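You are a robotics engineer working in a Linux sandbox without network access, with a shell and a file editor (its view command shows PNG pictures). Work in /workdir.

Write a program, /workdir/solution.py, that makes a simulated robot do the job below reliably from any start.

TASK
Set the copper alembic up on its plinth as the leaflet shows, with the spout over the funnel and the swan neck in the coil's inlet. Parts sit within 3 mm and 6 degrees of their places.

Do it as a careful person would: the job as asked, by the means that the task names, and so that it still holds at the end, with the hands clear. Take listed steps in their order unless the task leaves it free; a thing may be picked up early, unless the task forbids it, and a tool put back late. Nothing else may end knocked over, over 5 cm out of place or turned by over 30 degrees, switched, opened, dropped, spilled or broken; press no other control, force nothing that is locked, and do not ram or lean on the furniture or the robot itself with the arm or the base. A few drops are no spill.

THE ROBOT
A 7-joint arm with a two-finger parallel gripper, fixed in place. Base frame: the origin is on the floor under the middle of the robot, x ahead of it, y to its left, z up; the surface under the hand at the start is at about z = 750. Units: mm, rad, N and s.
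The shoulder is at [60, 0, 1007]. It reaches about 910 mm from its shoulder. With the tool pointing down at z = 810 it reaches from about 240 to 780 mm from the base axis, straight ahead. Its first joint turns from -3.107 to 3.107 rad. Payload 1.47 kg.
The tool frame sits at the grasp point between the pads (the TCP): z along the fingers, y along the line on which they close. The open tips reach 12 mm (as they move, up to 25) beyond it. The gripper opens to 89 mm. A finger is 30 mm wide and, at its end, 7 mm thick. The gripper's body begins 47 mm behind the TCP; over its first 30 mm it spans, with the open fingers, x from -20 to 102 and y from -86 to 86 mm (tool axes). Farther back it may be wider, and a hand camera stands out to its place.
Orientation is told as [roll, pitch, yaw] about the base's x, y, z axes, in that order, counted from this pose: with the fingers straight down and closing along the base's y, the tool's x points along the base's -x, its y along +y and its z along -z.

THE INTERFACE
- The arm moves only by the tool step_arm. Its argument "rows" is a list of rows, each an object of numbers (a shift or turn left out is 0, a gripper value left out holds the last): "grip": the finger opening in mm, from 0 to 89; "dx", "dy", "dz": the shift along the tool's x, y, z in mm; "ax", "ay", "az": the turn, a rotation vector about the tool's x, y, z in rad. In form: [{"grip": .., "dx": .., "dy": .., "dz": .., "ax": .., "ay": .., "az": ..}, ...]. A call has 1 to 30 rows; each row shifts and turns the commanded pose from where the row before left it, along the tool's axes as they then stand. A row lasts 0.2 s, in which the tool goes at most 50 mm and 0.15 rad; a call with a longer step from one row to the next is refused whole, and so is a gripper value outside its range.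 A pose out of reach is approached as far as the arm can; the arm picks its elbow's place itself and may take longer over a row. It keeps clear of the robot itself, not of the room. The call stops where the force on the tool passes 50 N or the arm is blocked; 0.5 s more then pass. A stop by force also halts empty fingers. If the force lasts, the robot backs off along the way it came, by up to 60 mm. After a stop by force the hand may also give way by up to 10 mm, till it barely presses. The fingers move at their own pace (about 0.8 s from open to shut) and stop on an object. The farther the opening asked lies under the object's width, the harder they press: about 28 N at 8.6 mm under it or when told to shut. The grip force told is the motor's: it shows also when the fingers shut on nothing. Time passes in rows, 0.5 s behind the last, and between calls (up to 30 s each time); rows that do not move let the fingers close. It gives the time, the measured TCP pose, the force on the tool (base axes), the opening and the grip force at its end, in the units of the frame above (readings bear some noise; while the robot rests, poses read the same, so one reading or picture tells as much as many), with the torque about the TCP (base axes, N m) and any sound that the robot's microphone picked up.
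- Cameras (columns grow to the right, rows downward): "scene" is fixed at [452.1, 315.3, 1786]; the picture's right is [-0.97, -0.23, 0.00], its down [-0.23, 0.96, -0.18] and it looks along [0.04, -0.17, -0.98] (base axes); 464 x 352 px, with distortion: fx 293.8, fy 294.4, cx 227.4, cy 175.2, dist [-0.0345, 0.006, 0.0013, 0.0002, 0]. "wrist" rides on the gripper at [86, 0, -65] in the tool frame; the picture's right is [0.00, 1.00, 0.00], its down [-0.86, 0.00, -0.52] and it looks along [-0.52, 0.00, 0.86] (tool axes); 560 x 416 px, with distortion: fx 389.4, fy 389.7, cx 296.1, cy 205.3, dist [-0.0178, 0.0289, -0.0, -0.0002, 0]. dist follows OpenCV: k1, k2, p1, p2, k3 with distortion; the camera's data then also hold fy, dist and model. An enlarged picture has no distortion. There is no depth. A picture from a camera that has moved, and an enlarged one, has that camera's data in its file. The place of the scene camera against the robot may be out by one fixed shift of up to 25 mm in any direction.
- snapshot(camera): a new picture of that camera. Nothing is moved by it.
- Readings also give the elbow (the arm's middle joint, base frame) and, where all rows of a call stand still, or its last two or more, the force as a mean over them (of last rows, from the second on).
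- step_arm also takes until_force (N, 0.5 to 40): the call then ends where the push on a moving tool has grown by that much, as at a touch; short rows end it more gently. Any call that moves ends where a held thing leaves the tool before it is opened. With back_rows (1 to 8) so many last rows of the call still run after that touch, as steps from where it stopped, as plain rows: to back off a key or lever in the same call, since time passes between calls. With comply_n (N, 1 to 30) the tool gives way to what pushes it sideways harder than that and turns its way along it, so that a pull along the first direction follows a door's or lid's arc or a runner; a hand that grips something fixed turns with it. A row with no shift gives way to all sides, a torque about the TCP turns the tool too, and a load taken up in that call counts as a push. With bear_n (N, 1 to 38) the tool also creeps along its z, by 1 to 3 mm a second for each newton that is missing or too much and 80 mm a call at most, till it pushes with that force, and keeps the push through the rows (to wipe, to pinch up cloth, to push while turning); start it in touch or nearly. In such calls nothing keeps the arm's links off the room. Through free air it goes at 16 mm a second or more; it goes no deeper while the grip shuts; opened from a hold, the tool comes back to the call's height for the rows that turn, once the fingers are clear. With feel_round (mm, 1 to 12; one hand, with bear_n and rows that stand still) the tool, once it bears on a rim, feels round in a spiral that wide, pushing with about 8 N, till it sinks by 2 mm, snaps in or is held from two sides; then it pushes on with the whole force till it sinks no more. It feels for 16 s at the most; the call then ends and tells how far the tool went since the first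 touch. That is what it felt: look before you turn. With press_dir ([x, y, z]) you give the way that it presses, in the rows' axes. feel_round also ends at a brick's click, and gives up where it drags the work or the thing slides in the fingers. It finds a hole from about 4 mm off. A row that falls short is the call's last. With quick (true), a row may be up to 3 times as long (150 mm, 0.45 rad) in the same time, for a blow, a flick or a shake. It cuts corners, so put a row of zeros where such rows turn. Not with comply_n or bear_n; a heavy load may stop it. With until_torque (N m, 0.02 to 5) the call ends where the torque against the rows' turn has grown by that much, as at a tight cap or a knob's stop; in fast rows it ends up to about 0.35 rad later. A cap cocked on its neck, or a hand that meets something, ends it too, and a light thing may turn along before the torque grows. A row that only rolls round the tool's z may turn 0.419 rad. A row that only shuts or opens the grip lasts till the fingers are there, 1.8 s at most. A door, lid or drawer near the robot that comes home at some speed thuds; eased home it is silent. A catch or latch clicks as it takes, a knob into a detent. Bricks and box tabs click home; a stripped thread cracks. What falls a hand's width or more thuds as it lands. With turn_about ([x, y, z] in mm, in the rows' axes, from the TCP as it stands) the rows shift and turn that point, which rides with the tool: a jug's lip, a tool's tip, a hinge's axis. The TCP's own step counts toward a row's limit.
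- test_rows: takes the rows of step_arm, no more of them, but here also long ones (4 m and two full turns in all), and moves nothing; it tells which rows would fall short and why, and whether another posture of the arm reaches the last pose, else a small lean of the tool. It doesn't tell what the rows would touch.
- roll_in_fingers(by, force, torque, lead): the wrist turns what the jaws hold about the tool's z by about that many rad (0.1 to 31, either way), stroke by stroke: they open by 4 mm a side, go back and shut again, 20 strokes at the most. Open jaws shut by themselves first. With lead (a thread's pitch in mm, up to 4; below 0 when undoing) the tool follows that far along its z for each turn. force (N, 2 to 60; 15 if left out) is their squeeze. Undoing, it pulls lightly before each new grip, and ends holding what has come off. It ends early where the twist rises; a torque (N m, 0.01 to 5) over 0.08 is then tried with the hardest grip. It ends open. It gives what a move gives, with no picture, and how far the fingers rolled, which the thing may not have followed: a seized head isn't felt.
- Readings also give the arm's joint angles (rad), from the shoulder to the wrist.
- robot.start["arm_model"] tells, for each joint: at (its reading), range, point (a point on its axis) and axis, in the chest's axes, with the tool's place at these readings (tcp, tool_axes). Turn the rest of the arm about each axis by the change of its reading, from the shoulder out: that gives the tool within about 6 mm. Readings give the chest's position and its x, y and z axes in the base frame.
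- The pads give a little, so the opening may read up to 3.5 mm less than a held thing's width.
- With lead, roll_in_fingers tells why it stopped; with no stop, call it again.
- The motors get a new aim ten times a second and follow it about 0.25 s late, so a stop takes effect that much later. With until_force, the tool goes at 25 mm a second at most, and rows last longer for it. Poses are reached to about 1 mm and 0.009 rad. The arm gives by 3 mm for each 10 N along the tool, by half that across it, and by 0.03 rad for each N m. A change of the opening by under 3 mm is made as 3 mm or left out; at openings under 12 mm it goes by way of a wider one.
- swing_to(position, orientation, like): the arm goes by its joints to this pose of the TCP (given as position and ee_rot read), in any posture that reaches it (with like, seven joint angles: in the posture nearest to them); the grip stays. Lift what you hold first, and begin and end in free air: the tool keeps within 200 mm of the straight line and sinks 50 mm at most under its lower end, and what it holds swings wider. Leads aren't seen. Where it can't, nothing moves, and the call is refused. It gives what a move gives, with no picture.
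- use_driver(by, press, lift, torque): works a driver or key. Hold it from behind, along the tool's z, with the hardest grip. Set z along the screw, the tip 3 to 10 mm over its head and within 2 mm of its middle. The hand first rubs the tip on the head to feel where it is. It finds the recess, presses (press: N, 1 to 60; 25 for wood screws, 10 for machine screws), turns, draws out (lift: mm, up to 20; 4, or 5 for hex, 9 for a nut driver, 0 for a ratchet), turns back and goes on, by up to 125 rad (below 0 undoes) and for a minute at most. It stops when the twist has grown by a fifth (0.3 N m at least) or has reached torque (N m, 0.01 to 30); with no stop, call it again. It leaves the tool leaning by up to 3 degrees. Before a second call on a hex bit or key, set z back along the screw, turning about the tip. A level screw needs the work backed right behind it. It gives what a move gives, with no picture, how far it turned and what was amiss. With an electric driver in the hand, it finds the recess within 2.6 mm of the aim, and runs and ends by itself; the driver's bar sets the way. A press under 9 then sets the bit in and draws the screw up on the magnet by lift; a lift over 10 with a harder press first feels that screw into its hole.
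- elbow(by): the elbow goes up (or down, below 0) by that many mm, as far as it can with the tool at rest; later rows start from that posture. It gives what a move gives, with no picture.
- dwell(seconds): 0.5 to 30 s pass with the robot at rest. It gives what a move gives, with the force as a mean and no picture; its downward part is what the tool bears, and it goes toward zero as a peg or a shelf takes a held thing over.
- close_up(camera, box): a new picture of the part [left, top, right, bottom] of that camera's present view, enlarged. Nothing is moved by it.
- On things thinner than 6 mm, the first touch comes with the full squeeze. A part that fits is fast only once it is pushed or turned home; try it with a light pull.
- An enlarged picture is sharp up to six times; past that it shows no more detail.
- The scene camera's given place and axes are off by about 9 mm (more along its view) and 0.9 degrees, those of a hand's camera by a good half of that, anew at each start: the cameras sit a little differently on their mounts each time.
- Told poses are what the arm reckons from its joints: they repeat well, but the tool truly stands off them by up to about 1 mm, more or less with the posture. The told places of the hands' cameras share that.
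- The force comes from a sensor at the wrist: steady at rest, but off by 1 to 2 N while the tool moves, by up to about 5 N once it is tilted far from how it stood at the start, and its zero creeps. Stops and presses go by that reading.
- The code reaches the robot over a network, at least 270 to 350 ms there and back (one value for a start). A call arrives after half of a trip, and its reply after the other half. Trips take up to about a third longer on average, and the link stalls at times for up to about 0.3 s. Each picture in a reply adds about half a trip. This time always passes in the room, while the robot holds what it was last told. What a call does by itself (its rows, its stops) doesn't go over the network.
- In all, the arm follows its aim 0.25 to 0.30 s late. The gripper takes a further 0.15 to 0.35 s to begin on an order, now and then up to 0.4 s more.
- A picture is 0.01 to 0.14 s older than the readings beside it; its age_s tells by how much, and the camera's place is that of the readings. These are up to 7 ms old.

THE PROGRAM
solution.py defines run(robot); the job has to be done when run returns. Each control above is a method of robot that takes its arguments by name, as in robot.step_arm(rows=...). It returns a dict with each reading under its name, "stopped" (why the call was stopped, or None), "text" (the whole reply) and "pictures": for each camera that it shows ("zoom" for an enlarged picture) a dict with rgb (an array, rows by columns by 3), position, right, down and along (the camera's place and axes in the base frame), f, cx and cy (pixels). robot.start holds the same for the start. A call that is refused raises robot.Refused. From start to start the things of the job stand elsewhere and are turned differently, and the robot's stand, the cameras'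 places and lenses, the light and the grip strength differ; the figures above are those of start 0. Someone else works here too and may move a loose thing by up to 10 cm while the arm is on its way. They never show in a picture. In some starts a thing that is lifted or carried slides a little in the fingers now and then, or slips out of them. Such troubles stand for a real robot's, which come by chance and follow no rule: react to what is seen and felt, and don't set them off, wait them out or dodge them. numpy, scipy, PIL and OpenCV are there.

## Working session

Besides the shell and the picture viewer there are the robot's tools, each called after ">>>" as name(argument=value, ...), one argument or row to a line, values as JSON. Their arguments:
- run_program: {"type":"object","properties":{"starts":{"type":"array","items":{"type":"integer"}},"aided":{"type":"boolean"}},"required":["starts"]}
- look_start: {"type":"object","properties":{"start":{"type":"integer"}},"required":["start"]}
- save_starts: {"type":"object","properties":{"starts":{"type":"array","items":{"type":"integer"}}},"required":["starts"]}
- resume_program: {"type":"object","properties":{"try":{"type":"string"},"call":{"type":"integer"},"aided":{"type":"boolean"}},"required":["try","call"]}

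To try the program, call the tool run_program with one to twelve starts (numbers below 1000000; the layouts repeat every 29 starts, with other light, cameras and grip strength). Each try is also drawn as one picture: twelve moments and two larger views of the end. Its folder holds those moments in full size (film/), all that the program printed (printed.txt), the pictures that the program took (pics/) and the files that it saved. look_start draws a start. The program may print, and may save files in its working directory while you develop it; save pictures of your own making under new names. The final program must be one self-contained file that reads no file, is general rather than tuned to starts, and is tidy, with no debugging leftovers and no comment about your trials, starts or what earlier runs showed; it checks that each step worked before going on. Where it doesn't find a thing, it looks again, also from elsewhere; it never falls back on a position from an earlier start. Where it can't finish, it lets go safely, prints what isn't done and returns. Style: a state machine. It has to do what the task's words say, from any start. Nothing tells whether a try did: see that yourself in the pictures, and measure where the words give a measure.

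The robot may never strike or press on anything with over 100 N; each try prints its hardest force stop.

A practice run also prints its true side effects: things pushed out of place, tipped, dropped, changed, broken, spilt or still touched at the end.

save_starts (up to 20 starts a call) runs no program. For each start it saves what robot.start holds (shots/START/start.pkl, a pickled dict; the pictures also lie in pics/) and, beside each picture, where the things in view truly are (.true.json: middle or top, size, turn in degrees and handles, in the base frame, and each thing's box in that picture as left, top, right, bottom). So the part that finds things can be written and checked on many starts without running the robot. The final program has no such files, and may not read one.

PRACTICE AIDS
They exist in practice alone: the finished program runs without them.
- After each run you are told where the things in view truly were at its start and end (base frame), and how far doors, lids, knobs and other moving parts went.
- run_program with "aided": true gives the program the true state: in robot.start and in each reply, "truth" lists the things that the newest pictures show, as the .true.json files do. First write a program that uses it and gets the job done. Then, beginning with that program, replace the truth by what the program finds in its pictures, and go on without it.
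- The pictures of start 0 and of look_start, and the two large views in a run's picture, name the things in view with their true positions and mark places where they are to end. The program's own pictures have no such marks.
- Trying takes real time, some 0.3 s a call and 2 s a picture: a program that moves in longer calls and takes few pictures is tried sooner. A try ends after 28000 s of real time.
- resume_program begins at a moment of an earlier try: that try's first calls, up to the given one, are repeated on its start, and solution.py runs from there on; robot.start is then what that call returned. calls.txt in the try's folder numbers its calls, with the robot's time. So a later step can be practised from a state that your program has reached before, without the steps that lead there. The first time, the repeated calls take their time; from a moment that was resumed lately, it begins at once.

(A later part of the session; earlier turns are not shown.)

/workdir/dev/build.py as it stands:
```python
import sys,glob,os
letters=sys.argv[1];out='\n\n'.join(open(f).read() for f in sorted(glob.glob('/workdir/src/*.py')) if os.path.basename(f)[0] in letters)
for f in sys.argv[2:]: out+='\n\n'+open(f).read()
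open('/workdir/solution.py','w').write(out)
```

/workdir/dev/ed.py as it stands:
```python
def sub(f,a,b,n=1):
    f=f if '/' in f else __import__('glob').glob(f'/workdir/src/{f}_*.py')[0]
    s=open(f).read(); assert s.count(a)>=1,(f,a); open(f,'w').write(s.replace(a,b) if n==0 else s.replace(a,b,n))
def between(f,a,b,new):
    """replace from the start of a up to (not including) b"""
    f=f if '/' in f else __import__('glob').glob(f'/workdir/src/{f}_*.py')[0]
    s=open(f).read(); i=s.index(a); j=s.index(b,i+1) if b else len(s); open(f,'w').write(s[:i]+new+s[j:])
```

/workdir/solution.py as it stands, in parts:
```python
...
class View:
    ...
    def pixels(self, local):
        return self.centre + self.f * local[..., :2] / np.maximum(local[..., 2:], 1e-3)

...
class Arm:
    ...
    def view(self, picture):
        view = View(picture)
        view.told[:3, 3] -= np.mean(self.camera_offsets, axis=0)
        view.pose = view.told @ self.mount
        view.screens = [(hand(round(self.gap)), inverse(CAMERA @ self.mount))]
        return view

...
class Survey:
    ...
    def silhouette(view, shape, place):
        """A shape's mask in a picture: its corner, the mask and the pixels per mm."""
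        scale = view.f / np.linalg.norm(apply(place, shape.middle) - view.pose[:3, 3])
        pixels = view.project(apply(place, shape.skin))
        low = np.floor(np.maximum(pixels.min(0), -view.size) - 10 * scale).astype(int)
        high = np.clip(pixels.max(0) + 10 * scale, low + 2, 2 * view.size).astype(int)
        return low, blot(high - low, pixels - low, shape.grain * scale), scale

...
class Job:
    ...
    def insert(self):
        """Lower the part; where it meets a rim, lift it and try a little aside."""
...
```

```bash
cd /workdir && cat src/h_board.py src/j_planning.py src/k_scene.py dev/hooks.py
```

```text
# ---------------------------------------------------------- finding the board

TABLE_HEIGHT = 750.0


def ground_grid(frame, low, high, cell, z):
    """The points of a level grid in a frame, as rows (y) by columns (x)."""
    xs, ys = np.meshgrid(np.arange(low[0], high[0], cell), np.arange(low[1], high[1], cell))
    return apply(frame, np.stack([xs, ys, np.full_like(xs, z)], -1))


def greenness(rgb):
    logs = np.log(rgb.astype(np.float32) + 6)
    return logs[..., 1] - logs[..., 0]


def spot_plinth(view):
    """The plinth's pose from one picture, as a dark slab on the green mat, or None."""
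    cell, frame = 3.0, shift(*view.pose[:2, 3], TABLE_HEIGHT - TABLE_Z)
    green, best = np.clip(greenness(view.rgb), -0.3, 0.3), (-np.inf, None)
    stamp = np.full((51, 111), 1 / (51 * 111 - 33 * 93), np.float32)
    stamp[9:-9, 9:-9] = -1 / (33 * 93)
    for angle in np.arange(0, np.pi, 0.06):
        grid = ground_grid(frame @ turn(angle * Z), (-650, -650), (650, 650), cell, 0)
        pixels = view.project(grid)
        score = cv2.filter2D(sample(green, pixels) * view.covers(pixels), -1, stamp)
        if score.max() > best[0]:
            best = score.max(), pose(grid.reshape(-1, 3)[score.argmax()]) @ turn(angle * Z)
    fits = [fit_pose([view], PLINTH, best[1] @ turn(flip * Z), (8, 8, 6, 0.01, 0.01, 0.04), (5, 3, 1.5, 1), 3.0)
            for flip in (0, np.pi)]
    place, fit = max(fits, key=lambda found: found[1].support)
    return place if best[0] > 0.3 and fit.support > 0.4 else None


def calibrate(views, guess):
    """The camera's seat on its mount and the poses of the board and the plinth."""
    def solution(values):
        plinth = guess @ nudge(values[6:12])
        return nudge(values[:6]), plinth @ nudge([*values[12:14], 0, 0, 0, values[14]]), plinth

    def poses_of(values):
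        mount, board, plinth = solution(values)
        return [(view.told @ mount, plinth if shape is PLINTH else board) for view, shape in pairs]

    pairs = list(itertools.product(views, (PLINTH, MAT_SHEET, HOLDERS)))
    leeway = (4, 4, 7, 0.01, 0.01, 0.01, 8, 8, 4, 0.002, 0.002, 0.02, 1, 1, 0.005)
    fit = fit_edges(pairs, poses_of, leeway, (7, 4, 2.5, 1.5, 0.8, 0.5, 0.4), 4.0)
    return *solution(fit.values), fit
# ------------------------------------------------------------ planning grasps

BACK_OFF, LIFT, SLACK, TRANSFER_COST = 42.0, 25.0, 12.0, 2.5


class Holds:
    """Ways to hold a part: tool poses in its frame, with their widths and costs."""

    def __init__(self, part, ways, least_room=2.0):
        self.part, self.least_room, self.sure = part, least_room, set()
        self.tools, self.widths, self.costs = map(np.array, zip(*ways))

    def confirm(self, k):
        """Rule a hold out if the part is in the hand's way; tell whether that was checked before."""
        if k in self.sure:
            return True
        self.sure.add(k)
        points, width = apply(inverse(self.tools[k]), self.part.shape.fine_skin), self.widths[k]
        if not hand(width + 1.5).room(points) or any(hand(width + SLACK).room(points + back * Z) < 3.5
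                                                     for back in (0, 12, 24, 36)):
            self.costs[k] = np.inf
        return False


@cache
def all_holds(name):
    """A part's holds; those with a long line of contact in the middle of the pads cost least."""
    part, ways = PARTS[name], []
    for grip in part.grips:
        line, across, tip = unit(grip.line), np.array(grip.across or Y, float), fingertip(grip.width)
        contact = grip.middle + np.outer(np.linspace(-grip.half, grip.half, 41), line)
        square = pose(grip.middle, np.c_[np.cross(line, across), across, -line])
        turns = spins(2 if grip.across else ROUND, line, grip.middle)[:ROUND // part.folds]
        for lean, depth, aside in itertools.product(spins(36, Y), (0, 3, 6, 9, 13, 18), (0, -6, 6, -11, 11)):
            tool = square @ lean @ shift(aside, 0, depth - tip)
            x, _, z = apply(inverse(tool), contact).T
            length = 2 * grip.half * np.mean((np.abs(x) < 13.5) & (z < tip - 1.5) & (z > tip - 30))
            if length > 3:
                cost = grip.cost + 5 / min(length, 16) + 0.015 * abs(aside) + 0.01 * abs(depth - 9)
                ways += [(spun, grip.width, cost + 0.4 * (1 + spun[2, 2])) for spun in turns @ tool]
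    return Holds(part, ways)


class Rest:
    """A pose at which a part rests, and what each hold costs there.

    The part fits sink mm deep into what bears it, and is free rise mm above its rest.
    """

    def __init__(self, holds, place, space, sink=0.0, rise=0.0):
        self.holds, self.sink, self.rise = holds, sink, rise
        self.space = space.around(apply(place, holds.part.grips[0].middle))
        self.places = holds.part.alike(place)
        tools = self.places @ holds.tools[:, None]
        self.ground, self.costs = np.full((2, *tools.shape[:2]), np.inf)
        self.links, self.sure = np.zeros((*tools.shape[:2], 3, 4, 3)), np.zeros(tools.shape[:2], bool)
        for width in np.unique(holds.widths):
            which = (holds.widths == width)[:, None] & (tools[..., 2, 2] < 0.1)
            corners = np.r_[hand(width).corners[:8], hand(width + SLACK).corners]
            corners = corners @ tools[which, :3, :3].transpose(0, 2, 1) + tools[which, None, :3, 3]
            self.ground[which] = space.above_ground(corners).min(1)
        which = (self.ground > holds.least_room) & (self.ground < np.inf)
        joints, room, links = solve_arm(self.stations(tools[which]))
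        room, joints = room.reshape(-1, 3).min(1), joints[::3]
        self.links[which] = links.reshape(-1, 3, 4, 3)
        self.costs[which] = np.where(room > 0.03, np.maximum(0, 0.5 - room) + np.abs(joints[:, [4, 6]]) @ (0.15, 0.05)
                                     + self.squeeze(self.ground[which]), np.inf)
        self.best = self.costs.min(1)

    @staticmethod
    def squeeze(room):
        return 3 / np.minimum(room, 12)

    def stations(self, tool):
        """The tool at the part, backed off from it, and with the part lifted."""
        return np.stack([tool, tool @ shift(0, 0, -BACK_OFF), shift(0, 0, self.rise + LIFT) @ tool], -3)

    def spun(self, k):
        """Of the poses that are all the same to the part, the best for a hold."""
        return self.places[self.costs[k].argmin()]

    def confirm(self, k):
        """Reckon a hold's cost with all that stands round it; tell whether that was done before."""
        at = k, self.costs[k].argmin()
        if self.sure[at]:
            return True
        width, least, space, room = self.holds.widths[k], self.holds.least_room, self.space, self.ground[at]
        there, back, up = self.stations(self.spun(k) @ self.holds.tools[k])
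        for tool, gap, spare in ((there, width + SLACK, 0), (there, width, 0), (back, width + SLACK, 4), (up, width, 2),
                                 ((there + back) / 2, width + SLACK, 0)):
            if room > least:
                room = min(room, space.hand_room(tool, gap) - spare)
        if room > least:
            room = min(room, *(space.arm_room(links) - 5 for links in self.links[at]))
        self.costs[at] += self.squeeze(room) - self.squeeze(self.ground[at]) if room > least else np.inf
        self.sure[at], self.best[k] = True, self.costs[k].min()
        return False


@dataclass
class Transfer:
    """The first move of a plan: a hold, the part's pose before and after, and the whole plan's cost."""
    hold: np.ndarray
    width: float
    source: np.ndarray
    lift: float
    target: np.ndarray
    goal: Rest
    cost: float


def first_transfer(rests, direct=True):
    """The first step of the best way to bring a part from the first rest to the second, by way of any others."""
    holds = rests[0].holds

    def through(a, b):
        return TRANSFER_COST + holds.costs + rests[a].best + rests[b].best

    def measure(a, b):
        while True:
            costs = through(a, b)
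            k = costs.argmin()
            if costs[k] == np.inf or (holds.confirm(k) and rests[a].confirm(k) and rests[b].confirm(k)):
                chosen[a, b] = k
                return costs[k]

    chosen, nodes = {}, range(len(rests))
    lengths = np.array([[through(a, b).min() for b in nodes] for a in nodes])
    if not direct:
        lengths[0, 1] = np.inf
    way = shortest_way(lengths, measure)
    if not way:
        return None
    k, goal = chosen[way[0]], rests[way[0][1]]
    source = rests[0].places[0]
    spin = inverse(source) @ rests[0].spun(k)
    return Transfer(spin @ holds.tools[k], holds.widths[k], source, rests[0].rise + LIFT, goal.spun(k) @ inverse(spin), goal,
                    sum(lengths[pair] for pair in way))


def cheapest(rests):
    """The rest at which a part is best put down with its only hold, or None."""
    while rests:
        rest = min(rests, key=lambda option: option.best[0])
        if rest.best[0] == np.inf:
            return None
        if rest.confirm(0):
            return rest
# ------------------------------------------------------------------ the scene

HOLDER_DEPTH, PLAY, EASY_COST = 12.0, 0.3, 6.0


def rocked(shape, place):
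    """The turn in which a shape comes to rest on level ground."""
    spokes = shape.skin.mean(0) - shape.skin
    for step in np.geomspace(0.1, 0.01, 16):
        options = [place, *(turn(step * heading(angle)) @ place for angle in np.arange(8) * np.pi / 4)]
        place = min(options, key=lambda option: (spokes @ option[2, :3]).max())
    return pose(axes=place[:3, :3])


def nearest_alike(part, seat, place):
    return max(part.alike(seat), key=lambda alike: (alike * place)[:3, :3].sum())


def misfit(part, place, seat):
    """How far a part stands from a seat: sideways, in height and in angle."""
    away = apply(place, part.shape.middle) - apply(seat, part.shape.middle)
    angle = (angle_between(place[:3, 2], seat[:3, 2]) if part.folds == ROUND
             else np.linalg.norm(turn_between(place, nearest_alike(part, seat, place))))
    return np.hypot(*away[:2]), abs(away[2]), angle


class Scene:
    """Where the board, the plinth, the leaflet and the parts were last seen."""

    def __init__(self, board, plinth):
        self.board, self.plinth, self.leaflet, self.places = board, plinth, None, {}

    def seat(self, part):
        return self.plinth @ part.seat

    def seated(self, part):
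        return part.name in self.places and np.less(misfit(part, self.places[part.name], self.seat(part)),
                                                    (3.0, 2.2, 0.09)).all()

    def near_seat(self, part, place):
        return np.less(misfit(part, place, self.seat(part))[:2], (12, part.sink + 12)).all()

    def to_do(self):
        return [part for part in PARTS.values() if not self.seated(part)]

    def things(self, without=None):
        leaflet = (UNSEEN, self.board) if self.leaflet is None else (LEAFLET, self.leaflet)
        return [leaflet, (PLINTH, self.plinth), (HOLDERS, self.board),
                *((PARTS[name].shape, place) for name, place in self.places.items() if PARTS[name] is not without)]

    def space(self, without=None):
        return Space(self.board, self.things(without))

    def register(self, views, without):
        """Move the plinth and what is seated on it to where the pictures show them."""
        names = [part.name for part in PARTS.values() if part is not without and self.seated(part)]
        things = [(PLINTH, self.plinth), *((PARTS[name].shape, self.places[name]) for name in names)]
        motion, fit = fit_group(views, things, self.seat(without)[:3, 3], self.things(without)[3:])
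        self.plinth = motion @ self.plinth
        self.places.update({name: motion @ self.places[name] for name in names})
        return fit

    def borne(self, part):
        """The motion that takes a part's seat to where its bearers stand, less what their play can make up."""
        wanted, found = [], []
        for bearer in map(PARTS.get, part.bearers):
            mouth = bearer.shape.skin[:, 2].max() * Z
            wanted.append(apply(self.seat(bearer), mouth))
            away = (apply(self.places[bearer.name], mouth) - wanted[-1]) * (1, 1, 0)
            found.append(wanted[-1] + unit(away) * max(0, np.linalg.norm(away) - PLAY))
        motion = pose(found[0] - wanted[0]) if found else np.eye(4)
        if len(found) > 1:
            motion = motion @ turn(aligning(*((b - a) * (1, 1, 0) for a, b in (wanted, found))), wanted[0])
            motion = pose((found[1] - apply(motion, wanted[1])) * (0.25, 0.25, 0)) @ motion
        return motion

    def when_due(self, part):
        """The scene as it will be when it is a part's turn."""
        later = copy.deepcopy(self)
        for earlier in itertools.takewhile(lambda other: other is not part, self.to_do()):
            later.places[earlier.name] = self.seat(earlier)
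        return later

    def source(self, part):
        place = self.places[part.name]
        rise = part.sink + part.covers if self.near_seat(part, place) else HOLDER_DEPTH
        return Rest(all_holds(part.name), place, self.space(part), rise=rise)

    def destination(self, holds):
        part = holds.part
        return Rest(holds, self.seat(part), self.space(part), part.sink, part.sink + part.covers)

    def free_spots(self, part, space, count):
        """Roomy spots on the mat within easy reach."""
        edge = part.shape.radius + 5
        spots = ground_grid(self.board, (edge - 360, edge - 205), (360 - edge, 110 - edge), 15, MAT_Z).reshape(-1, 3)
        standing = space.cloud[len(space.rim):, :2]
        room = cKDTree(standing).query(spots[:, :2])[0] - part.shape.radius
        merit = np.where(room > 12, np.minimum(room, 70) - 0.12 * np.abs(np.hypot(*spots[:, :2].T) - 480), -np.inf)
        for _ in range(count):
            if merit.max() > -np.inf:
                best = spots[merit.argmax()]
                merit[np.linalg.norm(spots - best, axis=1) < 120] = -np.inf
                yield best

    def stages(self, holds, space):
        """Rests at which a part can be put down to be taken in another way."""
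        part, place = holds.part, self.places[holds.part.name]
        turns = [*spins(1 if part.folds > 1 else 8)] if part.stands else []
        if place[2, 2] < 0.8:
            lying = place if place[2, 2] > -0.8 else turn(np.pi / 2 * X)
            turns += [*spins(8) @ rocked(part.shape, lying)]
        rests = [Rest(holds, settled(self.board, part.shape, pose(spot - apply(turned, part.shape.middle)) @ turned), space)
                 for spot in self.free_spots(part, space, 2) for turned in turns]
        return rests + [Rest(holds, self.board @ seat, space, HOLDER_DEPTH, HOLDER_DEPTH) for seat in part.holder]

    def plan(self, part):
        """The next transfer that brings a part towards its seat, or None."""
        holds = all_holds(part.name)
        ends = [self.source(part), self.destination(holds)]
        transfer = first_transfer(ends)
        if transfer is None or transfer.cost > EASY_COST:
            transfer = first_transfer(ends + self.stages(holds, self.space(part)))
        return transfer

    def plan_ahead(self, part):
        """A transfer that puts a part aside now, to where it can be reached when it is due, or None."""
        holds, later = all_holds(part.name), self.when_due(part)
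        space = Space(self.board, self.things(part) + later.things(part))
        return first_transfer([self.source(part), later.destination(holds), *self.stages(holds, space)], direct=False)

    def landing(self, part, transfer, hold, elsewhere):
        """A transfer for a part that is in the hand: to its former target or else to a spare rest; or None."""
        holds, space = Holds(part, [(hold, transfer.width, 0.0)], least_room=1.0), self.space(part)
        former = Rest(holds, transfer.target, space, transfer.goal.sink, transfer.goal.rise)
        goal = not elsewhere and cheapest([former]) or cheapest(self.stages(holds, space))
        return goal and replace(transfer, hold=hold, target=goal.spun(0), goal=goal)
# ---- development hooks (never part of the final program)
import time as _time, pickle as _pickle, os as _os, traceback as _tb, sys as _sys
np.set_printoptions(precision=2, suppress=True, linewidth=220)
_LOG=open('log.txt','w'); _T0=_time.process_time(); _N=[0]; _JOB=[None]; _VIEWS=[]; _FITS=[]
def _log(*a):
    j=_JOB[0]; t=j.arm.reading['time_s'] if j else 0
    _LOG.write(f"{t:6.1f} #{_N[0]} "+' '.join(map(str,a))+'\n');_LOG.flush()
def _name(shape):
    for n,p in PARTS.items():
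        if p.shape is shape: return n
    return {id(PLINTH):'plinth',id(HOLDERS):'holders',id(LEAFLET):'leaflet'}.get(id(shape),'?')
_look=Arm.look
def _look2(self):
    v=_look(self); v.number=len(_VIEWS); _VIEWS.append(v); return v
_NAMES={'spirit burner':'burner','copper boiler':'boiler','copper column':'column','petal sieve':'sieve','onion helmet':'helmet','cooler pedestal':'pedestal','receiver phial':'phial','phial funnel':'funnel','cooling bucket':'bucket','cooling coil':'coil','swan neck pipe':'swan neck','dial thermometer':'thermometer'}
_TRUE={}
def _truth(r):
    t=r.get('truth') or []
    if isinstance(t,dict): t=[x for v in t.values() for x in v]
    j=_JOB[0]
    for x in t:
        n=_NAMES.get(x['name'],x['name']);c=np.array(x.get('centre') or x.get('top'),float)
        mine=j and j.part and j.part.name==n and j.grasped is not None
        if n in _TRUE and not mine and not _TRUE[n][3] and (np.linalg.norm(c-_TRUE[n][0])>2.5 or abs((x.get('tilt') or 0)-_TRUE[n][2])>4):
            _log(f"   MOVED {n} {_TRUE[n][0]} y{_TRUE[n][1]} t{_TRUE[n][2]} -> {c} y{x.get('yaw')} t{x.get('tilt')} (last seen {_TRUE[n][4]:.0f}) tcp{np.array(j.arm.reading['position'])}")
        _TRUE[n]=(c,x.get('yaw'),x.get('tilt') or 0,mine,j.arm.reading['time_s'] if j else 0)
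class _Spy:
    def __init__(s,robot): s.r=robot; s.n=0; _truth(robot.start)
    def __getattr__(s,k):
        f=getattr(s.r,k)
        if k in('start','Refused'): return f
        def call(**a):
            r=f(**a); s.n+=1; _N[0]=s.n
            if k=='snapshot': _truth(r)
            for w in ('thud','click','crack','sound'):
                if w in r['text']: _log('   SOUND',r['text'][max(0,r['text'].index(w)-60):][:160].replace('\n',' | ')); break
            return r
        return call
def _terr(n,pl):
    if n not in _TRUE or pl is None: return ''
    c,y,t=_TRUE[n][:3]
    return f"truth{c} y{y} t{t} err{apply(pl,PARTS[n].shape.middle)-c} myyaw{np.degrees(np.arctan2(pl[1,0],pl[0,0])):.0f} mytilt{np.degrees(angle_between(pl[:3,2],Z)):.0f}"
_print=print
def print(*a,**k):
    if 'file' not in k: _log('   PRINT',*a)
    _print(*a,**k)
_tc=tick_contrast
def tick_contrast(v,d):
    r=_tc(v,d);_log(f"   ticks v{v.number} {1000*r:.1f} cos {facing(d,v.pose[:3,3]):.2f}");return r
_find=Survey.find
def _find2(self,parts):
    r=_find(self,parts);_log('   found',[v.number for v in self.views],[(s.part.name,round(float(s.score),2),'?'*s.doubtful) for s in r] if len(parts)>1 else [(s.part.name,round(float(s.score),2),s.middle,_terr(s.part.name,s.place)) for s in r]);return r
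Survey.find=_find2
Arm.look=_look2
_fit=fit_pose
def fit_pose(views,shape,guess,leeway,blurs,spacing=1.5,others=(),about=None):
    place,fit=_fit(views,shape,guess,leeway,blurs,spacing,others,about)
    f=_sys._getframe(1); chain=[]
    while f and len(chain)<4: chain.append(f.f_code.co_name); f=f.f_back
    if not {'judge','<lambda>','spot_plinth'}&set(chain) and spacing!=3.0:
        k=len(_FITS)
        _FITS.append(dict(chain=chain,name=_name(shape),guess=guess,place=place,leeway=leeway,blurs=blurs,about=about,support=fit.support,
            views=[(v.number,v.pose,[(_name(s) if isinstance(s,Shape) else float(2*s.blocks[0,0,1]),p) for s,p in v.screens]) for v in views],others=[(_name(s),p) for s,p in others]))
        _log(f"   fit{k} {[c for c in chain if c not in('refit','fitted','<listcomp>')][0]:16s}{_name(shape):11s} v{[v.number for v in views]} sup {fit.support:.2f} n {fit.count:4.0f} d{fit.values[:3]} r{np.degrees(fit.values[3:])}")
    return place,fit
_feel=Arm.feel
def _feel2(self,tool,force,stride=1.0):
    f0=np.array(self.reading['ft_force']);t0=np.array(self.reading['torque'])
    r=_feel(self,tool,force,stride)
    _log(f"   feel touched={r} left{tool_of(self.reading)[:3,3]-tool[:3,3]} df{np.array(self.reading['ft_force'])-f0} {'' if not r or 'as much as was asked' in self.reading['stopped'] else self.reading['stopped']}")
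    return r
Arm.feel=_feel2
_step=Arm.step
def _step2(self,poses,**o):
    r=_step(self,poses,**o)
    if not r and not o: _log('   STOP',self.reading['text'][:400])
    return r
Arm.step=_step2
_grip=Arm.grip
def _grip2(self,o):
    before=self.opening;z=self.reading['position'][2];_grip(self,o)
    if o==0 or before==0: _log(f"   grip {o} gap {self.gap} force {self.reading['gripper_force']} f{np.array(self.reading['ft_force'])} dz {self.reading['position'][2]-z:.1f} q{np.array(self.reading['joint angles'])}")
Arm.grip=_grip2
_sw=Arm.swing
def _sw2(self,tool):
    t0=self.reading['time_s'];q0=np.array(self.reading['joint angles']);_sw(self,tool);q=np.array(self.reading['joint angles'])
    dq=q-solve_arm(tool)[0][0];e=self.aim[:3,3]-tool[:3,3]
    if _VERBOSE or np.abs(dq).max()>.15 or np.linalg.norm(e)>3 or self.reading['stopped']: _log(f"   swing {self.reading['time_s']-t0:.1f}s move {np.abs(q-q0).max():.2f} dq{dq} e{e} {self.reading['stopped']}")
Arm.swing=_sw2
_VERBOSE=False
_fg=fit_group
def fit_group(views,things,about,others):
    m,fit=_fg(views,things,about,others);k=len(_FITS)
    _FITS.append(dict(chain=['group'],name=[_name(s) for s,_ in things],place=[m@p for _,p in things],guess=[p for _,p in things],about=about,support=fit.support,
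            views=[(v.number,v.pose,[(_name(s) if isinstance(s,Shape) else float(2*s.blocks[0,0,1]),p) for s,p in v.screens]) for v in views],others=[(_name(s),p) for s,p in others]))
    _log(f"   fit{k} group {len(things)} v{[v.number for v in views]} sup {fit.support:.2f} n {fit.count:4.0f} d{fit.values[:3]} r{np.degrees(fit.values[3]):.2f} sd{fit.spread[:3]}")
    return m,fit
def _wrap(name):
    fn=getattr(Job,name)
    def state(self,*a):
        _JOB[0]=self; name=='choose' or _log(name.upper(),self.part.name if self.part else '')
        try: r=fn(self,*a)
        except Exception as e:
            _log('   !!',repr(e)); raise
        t=self.transfer
        if r and r.__name__=='grasp':
            lean=lambda p:round(np.degrees(angle_between((p@t.hold)[:3,2],-Z)))
            _log(f"   plan cost {t.cost:.1f} w{t.width} lean {lean(t.source)}>{lean(t.target)} src{t.source[:3,3]} tilt {np.degrees(angle_between(t.source[:3,2],Z)):.0f} dst{t.target[:3,3]} tcp{t.hold[:3,3]}")
        if name=='inspect': _log('   seen',_terr(self.part.name,self.scene.places.get(self.part.name)))
        if name=='check':
            p=self.part;pl=self.scene.places.get(p.name)
            if pl is not None: _log(f"   placed off{apply(inverse(self.scene.seat(p)),pl[:3,3])} misfit{np.array(misfit(p,pl,self.scene.seat(p)))*(1,1,57.3)}",_terr(p.name,pl))
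        if name=='survey':
            _log('   mount',self.arm.mount[:3,3],'plinth',self.scene.plinth[:3,3],'missing',[n for n in PARTS if n not in self.scene.places],self.awkward)
        return r
    state.__name__=name; setattr(Job,name,state)
for _n in 'find_plinth survey search choose inspect grasp carry insert release check recover set_down review finish give_up'.split():
    if hasattr(Job,_n): _wrap(_n)
_run=run
def run(robot):
    try: _run(_Spy(robot))
    except Exception:
        _log(_tb.format_exc()); _print(_tb.format_exc()[-150:])
    j=_JOB[0]
    _pickle.dump(dict(views=[(cv2.imencode('.jpg',v.rgb,[cv2.IMWRITE_JPEG_QUALITY,97])[1],v.f,v.centre,v.told) for v in _VIEWS],fits=_FITS,mount=j.arm.mount,
        scene=j.scene and (j.scene.board,j.scene.plinth,j.scene.leaflet,j.scene.places)),open('out.pkl','wb'))
    _log('END cpu',round(_time.process_time()-_T0))
    if _TRUE and j.scene:
        pc,py=_TRUE['walnut plinth'][:2];P=pose((pc[0],pc[1],773))@turn(np.radians(py)*Z);out=[]
        for n,p in PARTS.items():
            c,y,t=_TRUE[n][:3];m=p.shape.middle*(0,0,1) if p.folds>1 or n in('coil','thermometer') else p.shape.middle
            d=np.linalg.norm(c-apply(P@p.seat,m));a=0 if p.folds==24 else (y-py+180/p.folds)%(360/p.folds)-180/p.folds
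            out.append(f"{n[:4]} {d:.1f}"+(f"/{a:.0f}" if p.folds<24 else '')+(f" t{t}" if t>1 else ''))
        _log('FINAL',' '.join(out))
```

```bash
cd /workdir && python - <<'E'
import sys; sys.path.insert(0,'dev')
from ed import *
sub('i',"low = np.floor(np.maximum(pixels.min(0), -view.size) - 10 * scale).astype(int)","low = np.floor(np.clip(pixels.min(0), -view.size, view.size) - 10 * scale).astype(int)")
E
python dev/build.py abcdefghijkl dev/hooks.py && wc -l solution.py
```

```text
2171 solution.py
```

>>> run_program(
  starts=[1],
  aided=true,
)

```text
start 1: the program ran to its end; ended at 924 s after 464 calls; force stops 0; side effects: none; picture: runs/017_start1/film.png
truly, at the start (base frame, mm): spirit burner middle [651.0, 127.0, 779.0], turned 150.0 degrees; stove ring middle [400.0, 283.0, 785.0], turned -166.0 degrees; copper boiler middle [518.0, 346.0, 792.0], turned 168.0 degrees; copper column middle [636.0, 278.0, 783.0], turned -128.0 degrees; petal sieve middle [420.0, -58.0, 786.0], turned 6.0 degrees; onion helmet middle [488.0, 211.0, 789.0], turned 105.0 degrees; cooler pedestal middle [461.0, -136.0, 802.0], turned -87.0 degrees; receiver phial middle [525.0, -247.0, 785.0], turned -67.0 degrees; phial funnel middle [379.0, -336.0, 776.0], turned 61.0 degrees; cooling bucket middle [473.0, -388.0, 786.0], turned 3.0 degrees; cooling coil middle [322.0, -181.0, 792.0], turned 20.0 degrees; swan neck pipe middle [629.0, -248.0, 801.0], turned -90.0 degrees; dial thermometer middle [677.0, -320.0, 772.0], turned 77.0 degrees; alembic kit board middle [506.0, 0.0, 783.0], turned -90.0 degrees; walnut plinth middle [554.0, 0.0, 769.0], turned -90.0 degrees
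truly, at the end (base frame, mm): stove ring middle [553.0, 90.0, 799.0], turned 150.0 degrees; copper boiler middle [554.0, 91.0, 853.0], turned 151.0 degrees; copper column middle [553.0, 91.0, 903.0], turned -143.0 degrees; onion helmet middle [553.0, 92.0, 949.0], turned 94.0 degrees; cooler pedestal middle [553.0, -50.0, 816.0], turned -72.0 degrees; receiver phial middle [554.0, -108.0, 799.0], turned -96.0 degrees; swan neck pipe middle [738.0, -57.0, 757.0], turned -113.0 degrees; dial thermometer middle [677.0, -320.0, 772.0], turned 77.0 degrees; alembic leaflet middle [838.0, -182.0, 883.0], turned -102.0 degrees; walnut plinth middle [554.0, 0.0, 769.0], turned -90.0 degrees; alembic kit board middle [506.0, 0.0, 783.0], turned -90.0 degrees
The helmet is not where it was.
inspect: the swan neck cannot be reached
inspect: the swan neck cannot be reached
inspect: the swan neck cannot be reached
inspect: the swan neck cannot be reached
inspect: the swan neck cannot be reached
inspect: the swan neck cannot be reached
inspect: the swan neck cannot be reached
inspect: the swan neck cannot be reached
inspect: the swan neck cannot be reached
inspect: the swan neck cannot be reached
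inspect: the swan neck cannot be reached
inspect: the swan neck cannot be reached
inspect: the swan neck cannot be reached
inspect: the swan neck cannot be reached
inspect: the swan neck cannot be reached
Not done: swan neck, thermometer
```

```bash
cd /workdir && grep -n "MOVED\|SOUND\|PRINT\|!!\|FINAL\|END\|placed" runs/017_start1/log.txt | cut -c1-260 | head -60
```

```text
31: 118.5 #56    placed off[-0.41 -1.2   0.26] misfit[1.19 0.26 0.37] truth[552.  91. 793.] y150.0 t0 err[ 0.03 -0.82  0.47] myyaw-90 mytilt0
34: 125.3 #60    MOVED helmet [488. 211. 789.] y105.0 t0 -> [426. 178. 789.] y109.0 t0 (last seen 118) tcp[382.7 287.8 890.4]
39: 130.0 #62    PRINT The helmet is not where it was.
71: 185.7 #94    placed off[ 0.09 -0.05  0.14] misfit[0.07 0.14 0.37] truth[553.  90. 799.] y150.0 t0 err[-0.48 -0.32 -0.88] myyaw-150 mytilt0
97: 225.1 #117    placed off[-0.24  0.82  0.09] misfit[0.84 0.09 0.15] truth[554.  91. 853.] y151.0 t0 err[-0.83 -1.04 -0.23] myyaw-105 mytilt0
124: 271.8 #145    placed off[-0.44 -0.28  0.16] misfit[0.62 0.16 0.35] truth[553.  91. 903.] y-143.0 t0 err[-0.48 -1.07 -0.59] myyaw-105 mytilt0
156: 327.5 #175    placed off[-0.58 -0.42  0.02] misfit[0.67 0.02 0.19] truth[553.  91. 916.] y35.0 t0 err[-0.93 -0.78 -0.11] myyaw-60 mytilt0
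183: 375.7 #204    placed off[-1.    0.1  -0.07] misfit[1.02 0.07 0.17] truth[553.  91. 949.] y94.0 t0 err[-0.21 -0.3   0.07] myyaw-105 mytilt0
211: 420.0 #232    placed off[ 0.29 -0.49  0.23] misfit[0.56 0.23 0.07] truth[553. -50. 816.] y-72.0 t0 err[-0.7  -0.68 -0.67] myyaw-75 mytilt0
238: 463.9 #260    placed off[0.12 0.05 0.08] misfit[0.21 0.08 0.19] truth[ 554. -108.  799.] y-96.0 t0 err[-0.79  0.38 -0.85] myyaw-120 mytilt0
267: 507.6 #285    placed off[0.08 0.42 0.04] misfit[0.41 0.04 0.15] truth[ 554. -108.  830.] y47.0 t0 err[-0.29 -0.09 -0.62] myyaw-105 mytilt0
294: 555.3 #311    placed off[ 0.74 -0.25  0.15] misfit[0.84 0.12 0.33] truth[553. -67. 885.] y-90.0 t0 err[0.   0.13 0.02] myyaw-90 mytilt0
327: 618.7 #342    placed off[0.26 0.57 0.47] misfit[0.6  0.47 0.27] truth[555. -49. 899.] y-109.0 t0 err[-0.24  0.25 -0.67] myyaw-90 mytilt0
361: 666.6 #369    placed off[-0.45 -0.07  0.02] misfit[0.55 0.03 0.27] truth[738. -57. 757.] y-113.0 t90 err[-183.91   80.39  208.52] myyaw-90 mytilt0
369: 686.0 #378    !! Setback('the swan neck cannot be reached')
370: 686.0 #378    PRINT inspect: the swan neck cannot be reached
378: 700.6 #384    !! Setback('the swan neck cannot be reached')
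379: 700.6 #384    PRINT inspect: the swan neck cannot be reached
387: 717.1 #390    !! Setback('the swan neck cannot be reached')
388: 717.1 #390    PRINT inspect: the swan neck cannot be reached
396: 733.6 #396    !! Setback('the swan neck cannot be reached')
397: 733.6 #396    PRINT inspect: the swan neck cannot be reached
405: 750.1 #402    !! Setback('the swan neck cannot be reached')
406: 750.1 #402    PRINT inspect: the swan neck cannot be reached
414: 766.7 #408    !! Setback('the swan neck cannot be reached')
415: 766.7 #408    PRINT inspect: the swan neck cannot be reached
423: 783.4 #414    !! Setback('the swan neck cannot be reached')
424: 783.4 #414    PRINT inspect: the swan neck cannot be reached
432: 800.0 #420    !! Setback('the swan neck cannot be reached')
433: 800.0 #420    PRINT inspect: the swan neck cannot be reached
441: 816.1 #426    !! Setback('the swan neck cannot be reached')
442: 816.1 #426    PRINT inspect: the swan neck cannot be reached
450: 832.4 #432    !! Setback('the swan neck cannot be reached')
451: 832.4 #432    PRINT inspect: the swan neck cannot be reached
459: 848.9 #438    !! Setback('the swan neck cannot be reached')
460: 848.9 #438    PRINT inspect: the swan neck cannot be reached
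468: 865.1 #444    !! Setback('the swan neck cannot be reached')
469: 865.1 #444    PRINT inspect: the swan neck cannot be reached
477: 881.6 #450    !! Setback('the swan neck cannot be reached')
478: 881.6 #450    PRINT inspect: the swan neck cannot be reached
486: 897.9 #456    !! Setback('the swan neck cannot be reached')
487: 897.9 #456    PRINT inspect: the swan neck cannot be reached
495: 914.5 #462    !! Setback('the swan neck cannot be reached')
496: 914.5 #462    PRINT inspect: the swan neck cannot be reached
501: 924.3 #464    PRINT Not done: swan neck, thermometer
502: 924.3 #464 END cpu 170
503: 924.3 #464 FINAL burn 2.3 stov 1.0/0 boil 1.1 colu 1.4 siev 1.5 helm 2.4 pede 1.0 phia 0.0 funn 0.0 buck 1.1/-1 coil 1.0/-19 swan 289.9/-23 t90 ther 491.5/167
```

View /workdir/runs/017_start1/film.png

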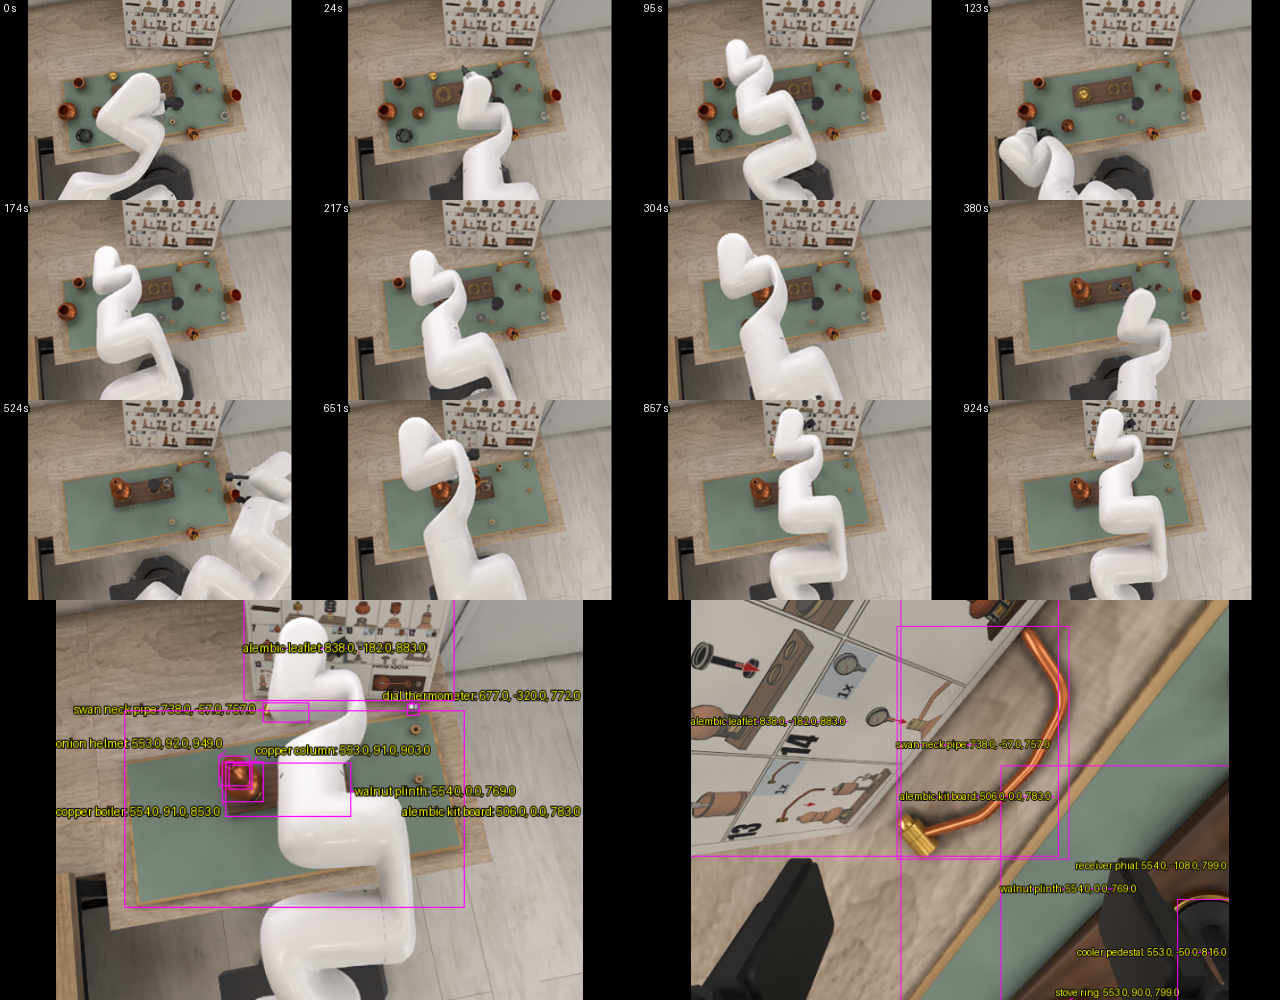

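```bash
cd /workdir && sed -n 295,372p runs/017_start1/log.txt | cut -c1-230; ls runs/017_start1; tail -5 runs/017_start1/calls.txt | cut -c1-200
```

```text
 555.3 #311 INSPECT coil
 564.4 #316    fit132 locate          coil        v[101, 102] sup 0.53 n 2052 d[-0.38  0.4   0.03] r[-0.97 -0.24  2.32]
 564.4 #316    fit133 locate          coil        v[101, 102] sup 0.55 n 2067 d[-0.09 -0.01  0.14] r[0.02 0.02 0.09]
 564.4 #316    plan cost 4.2 w16 lean 22>40 src[ 333.18 -181.22  757.65] tilt 19 dst[553.17 -50.15 861.89] tcp[ 2.67 -2.67 88.62]
 564.4 #316    seen truth[ 322. -181.  792.] y20.0 t19 err[-0.75 -0.34  0.67] myyaw35 mytilt19
 564.4 #316 GRASP coil
 572.3 #319    fit134 grasp           coil        v[103] sup 0.62 n 1102 d[ 0.31 -0.1   0.01] r[-0.08  0.67  0.01]
 574.3 #320    feel touched=False left[0.55 0.15 0.17] df[ 0.   0.1 -0.2] 
 576.8 #321    feel touched=False left[ 0.2  -0.4  -0.52] df[ 0.  -0.5 -0.1] 
 578.5 #322    grip 0 gap 15.1 force 26.6 f[-0.1  0.3 -0.3] dz 0.2 q[-0.54 -0.03 -0.04  2.44 -0.1   1.12 -0.34]
 580.6 #324    fit135 look_at_load    coil        v[104] sup 0.58 n 1037 d[-0.14  0.34  0.06] r[-0.07  0.08  0.28]
 580.6 #324 CARRY coil
 586.7 #325 INSERT coil
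 586.7 #326    fit136 look_at_load    coil        v[105] sup 0.58 n 1020 d[0.09 0.3  0.11] r[0.05 0.01 0.01]
 586.7 #326    fit137 group 11 v[105] sup 0.58 n 1061 d[ 1.02  1.32 -1.12] r0.09 sd[0.23 0.23 0.15]
 586.7 #326    fit138 apparent_target bucket      v[105] sup 0.65 n  119 d[ 0.13 -0.19  0.02] r[ 0.02  0.   -0.01]
 589.8 #328    fit139 look_at_load    coil        v[106] sup 0.60 n 1018 d[-0.    0.07  0.01] r[ 0.05 -0.02 -0.03]
 589.8 #328    fit140 group 11 v[105, 106] sup 0.55 n 2660 d[-0.33  0.02 -0.03] r-0.09 sd[0.13 0.13 0.1 ]
 589.8 #328    fit141 apparent_target bucket      v[105, 106] sup 0.69 n  366 d[-0.15 -0.25  0.05] r[ 0.01 -0.06  0.01]
 598.7 #333    feel touched=False left[-0.01 -0.16  0.25] df[0.2 0.  0. ] 
 601.8 #334    feel touched=False left[-1.01  0.34  0.15] df[-0.1  0.2  0.1] 
 604.9 #335    feel touched=False left[ 0.39 -0.36 -0.45] df[ 0.   0.  -0.2] 
 607.8 #336    feel touched=False left[-0.51 -0.26  0.75] df[ 0.4 -0.2  0.1] 
 610.9 #337    feel touched=False left[-0.31  0.14 -0.25] df[-0.2  0.2 -0.1] 
 613.5 #338    feel touched=True left[-0.11 -0.26  4.65] df[-0.1 -0.1  1.4] 
 613.5 #339    fit142 look_at_load    coil        v[107] sup 0.36 n  180 d[-0.11  0.04  0.05] r[-0.07 -0.36  0.06]
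 613.5 #339    fit143 look_at_load    coil        v[107] sup 0.18 n  700 d[ 0.97  0.34 -0.76] r[ 0.24  2.71 -0.38]
 613.5 #339 RELEASE coil
 616.2 #340    grip 28.0 gap 28.4 force 0.0 f[0.6 0.4 0. ] dz -0.1 q[-0.44 -0.06  0.13  2.31  0.95  0.78  1.38]
 618.7 #341 CHECK coil
 618.7 #342    fit144 group 11 v[108] sup 0.52 n 2609 d[0.38 0.38 0.12] r-0.02 sd[0.14 0.15 0.11]
 618.7 #342    fit145 check           coil        v[108] sup 0.47 n  309 d[0.72 0.75 0.47] r[ 0.01  0.02 -0.02]
 618.7 #342    placed off[0.26 0.57 0.47] misfit[0.6  0.47 0.27] truth[555. -49. 899.] y-109.0 t0 err[-0.24  0.25 -0.67] myyaw-90 mytilt0
 618.7 #342 INSPECT swan neck
 630.3 #348    fit146 locate          swan neck   v[109, 110] sup 0.80 n  786 d[ 0.57 -0.33  1.93] r[-0.9  -1.19 -0.19]
 630.3 #348    fit147 check_others    thermometer v[109, 110] sup 0.53 n  372 d[ 0.37 -2.03 -0.02] r[ 0.51 -1.74 -0.65]
 630.3 #348    plan cost 3.5 w7.6 lean 3>3 src[ 627.83 -180.5   759.04] tilt 0 dst[553.79  91.59 922.81] tcp[68.87 -0.   91.23]
 630.3 #348    seen truth[ 629. -248.  801.] y-90.0 t0 err[-0.8   0.15  0.59] myyaw-90 mytilt0
 630.3 #348 GRASP swan neck
 635.0 #351    fit148 grasp           swan neck   v[111] sup 0.81 n  386 d[-0.23  0.06 -0.03] r[-0.13 -0.17 -0.12]
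 637.1 #352    feel touched=False left[-0.4   0.61  0.58] df[-0.8 -0.1  0. ] 
 639.6 #353    feel touched=False left[ 0.39 -0.04 -0.76] df[0.4 0.  0.3] 
 641.1 #354    grip 0 gap 8.0 force 27.2 f[0.8 0.5 0.1] dz 0.1 q[-0.39  0.64 -0.05  1.48  0.08  1.04  1.1 ]
 643.2 #356    fit149 look_at_load    swan neck   v[112] sup 0.91 n  159 d[-0.03 -0.15 -0.17] r[ 0.43 -0.01  0.28]
 643.2 #356 CARRY swan neck
 647.6 #357 INSERT swan neck
 647.6 #358    fit150 look_at_load    swan neck   v[113] sup 0.58 n  158 d[ 0.05 -0.13 -0.12] r[-0.04  0.22  0.16]
 647.6 #358    fit151 look_at_load    swan neck   v[113] sup 0.75 n  145 d[ 0.46  0.25 -0.21] r[-0.04  1.8  -0.21]
 647.6 #358 CARRY swan neck
 651.0 #359 INSERT swan neck
 651.0 #360    fit152 look_at_load    swan neck   v[114] sup 0.73 n  153 d[ 0.12  0.14 -0.04] r[ 0.08  0.52 -0.18]
 651.0 #360    fit153 group 12 v[114] sup 0.32 n 2478 d[-0.38 -1.58  0.16] r0.02 sd[0.12 0.09 0.34]
 651.0 #360    fit154 apparent_target helmet      v[114] sup 0.00 n    0 d[0. 0. 0.] r[0. 0. 0.]
 651.0 #360    fit155 apparent_target coil        v[114] sup 0.18 n  991 d[ 0.42 -0.36 -0.01] r[ 0.03 -0.08 -0.02]
 654.1 #362    fit156 look_at_load    swan neck   v[115] sup 0.71 n  162 d[ 0.04  0.03 -0.02] r[0.02 0.11 0.  ]
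 654.1 #362    fit157 group 12 v[114, 115] sup 0.32 n 4630 d[0.15 0.21 0.75] r-0.06 sd[0.09 0.07 0.26]
 654.1 #362    fit158 apparent_target helmet      v[114, 115] sup 0.00 n    8 d[-0.01  0.    0.  ] r[-0. -0.  0.]
 654.1 #362    fit159 apparent_target coil        v[114, 115] sup 0.18 n 1972 d[ 0.4  -0.05  0.02] r[ 0.04  0.02 -0.03]
 659.4 #364    feel touched=False left[ 0.29 -0.03 -0.51] df[ 0.   0.4 -0.3] 
 662.0 #365    feel touched=True left[0.77 0.44 4.28] df[-0.4  0.2  1.9] 
 662.0 #366    fit160 look_at_load    swan neck   v[116] sup 0.68 n  162 d[ 0.02  0.04 -0.  ] r[ 0.04  0.07 -0.03]
 662.0 #366 RELEASE swan neck
 664.1 #367    grip 19.6 gap 19.6 force 0.1 f[ 0.6  0.4 -0.4] dz -0.4 q[ 0.03  0.08  0.1   1.77 -0.19  1.33  1.74]
 666.6 #368 CHECK swan neck
 666.6 #369    fit161 group 12 v[117] sup 0.37 n 2720 d[-0.1   0.11 -0.69] r0.03 sd[0.1  0.07 0.23]
 666.6 #369    fit162 check           swan neck   v[117] sup 0.07 n  391 d[-0.3   0.09  0.01] r[ 0.01  0.05 -0.06]
 666.6 #369    placed off[-0.45 -0.07  0.02] misfit[0.55 0.03 0.27] truth[738. -57. 757.] y-113.0 t90 err[-183.91   80.39  208.52] myyaw-90 mytilt0
 666.6 #369 INSPECT swan neck
 677.3 #374    fit163 locate          swan neck   v[118, 119] sup 0.18 n  775 d[-5.5  -1.33  0.24] r[-1.12 -4.55 -2.55]
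 677.3 #374    found [118, 119] [('swan neck', 0.43, array([732.1 , -28.67, 758.32]), 'truth[738. -57. 757.] y-113.0 t90 err[1.85 4.53 1.97] myyaw-118 mytilt94')]
 677.3 #374    fit164 locate          swan neck   v[118, 119] sup 0.42 n  496 d[-0.15  1.26 -0.28] r[4.19 0.61 1.54]
 677.3 #374    seen truth[738. -57. 757.] y-113.0 t90 err[1.7  5.8  1.69] myyaw-117 mytilt92
 677.3 #374 INSPECT swan neck
 686.0 #378    fit165 locate          swan neck   v[120, 121] sup 0.68 n  987 d[-2.47 -5.11 -2.15] r[-2.53  3.48  3.44]
 686.0 #378    !! Setback('the swan neck cannot be reached')
 686.0 #378    PRINT inspect: the swan neck cannot be reached
 686.0 #378 RECOVER swan neck
 692.2 #379    feel touched=False left[-0.05 -0.06  0.08] df[-0.1  0.   0.1] 
calls.txt
film
film.png
log.txt
out.pkl
pics
printed.txt
solution.py
460 911.0 s snapshot
461 914.5 s swing_to
462 914.8 s snapshot
463 923.2 s step_arm
464 924.3 s step_arm
```

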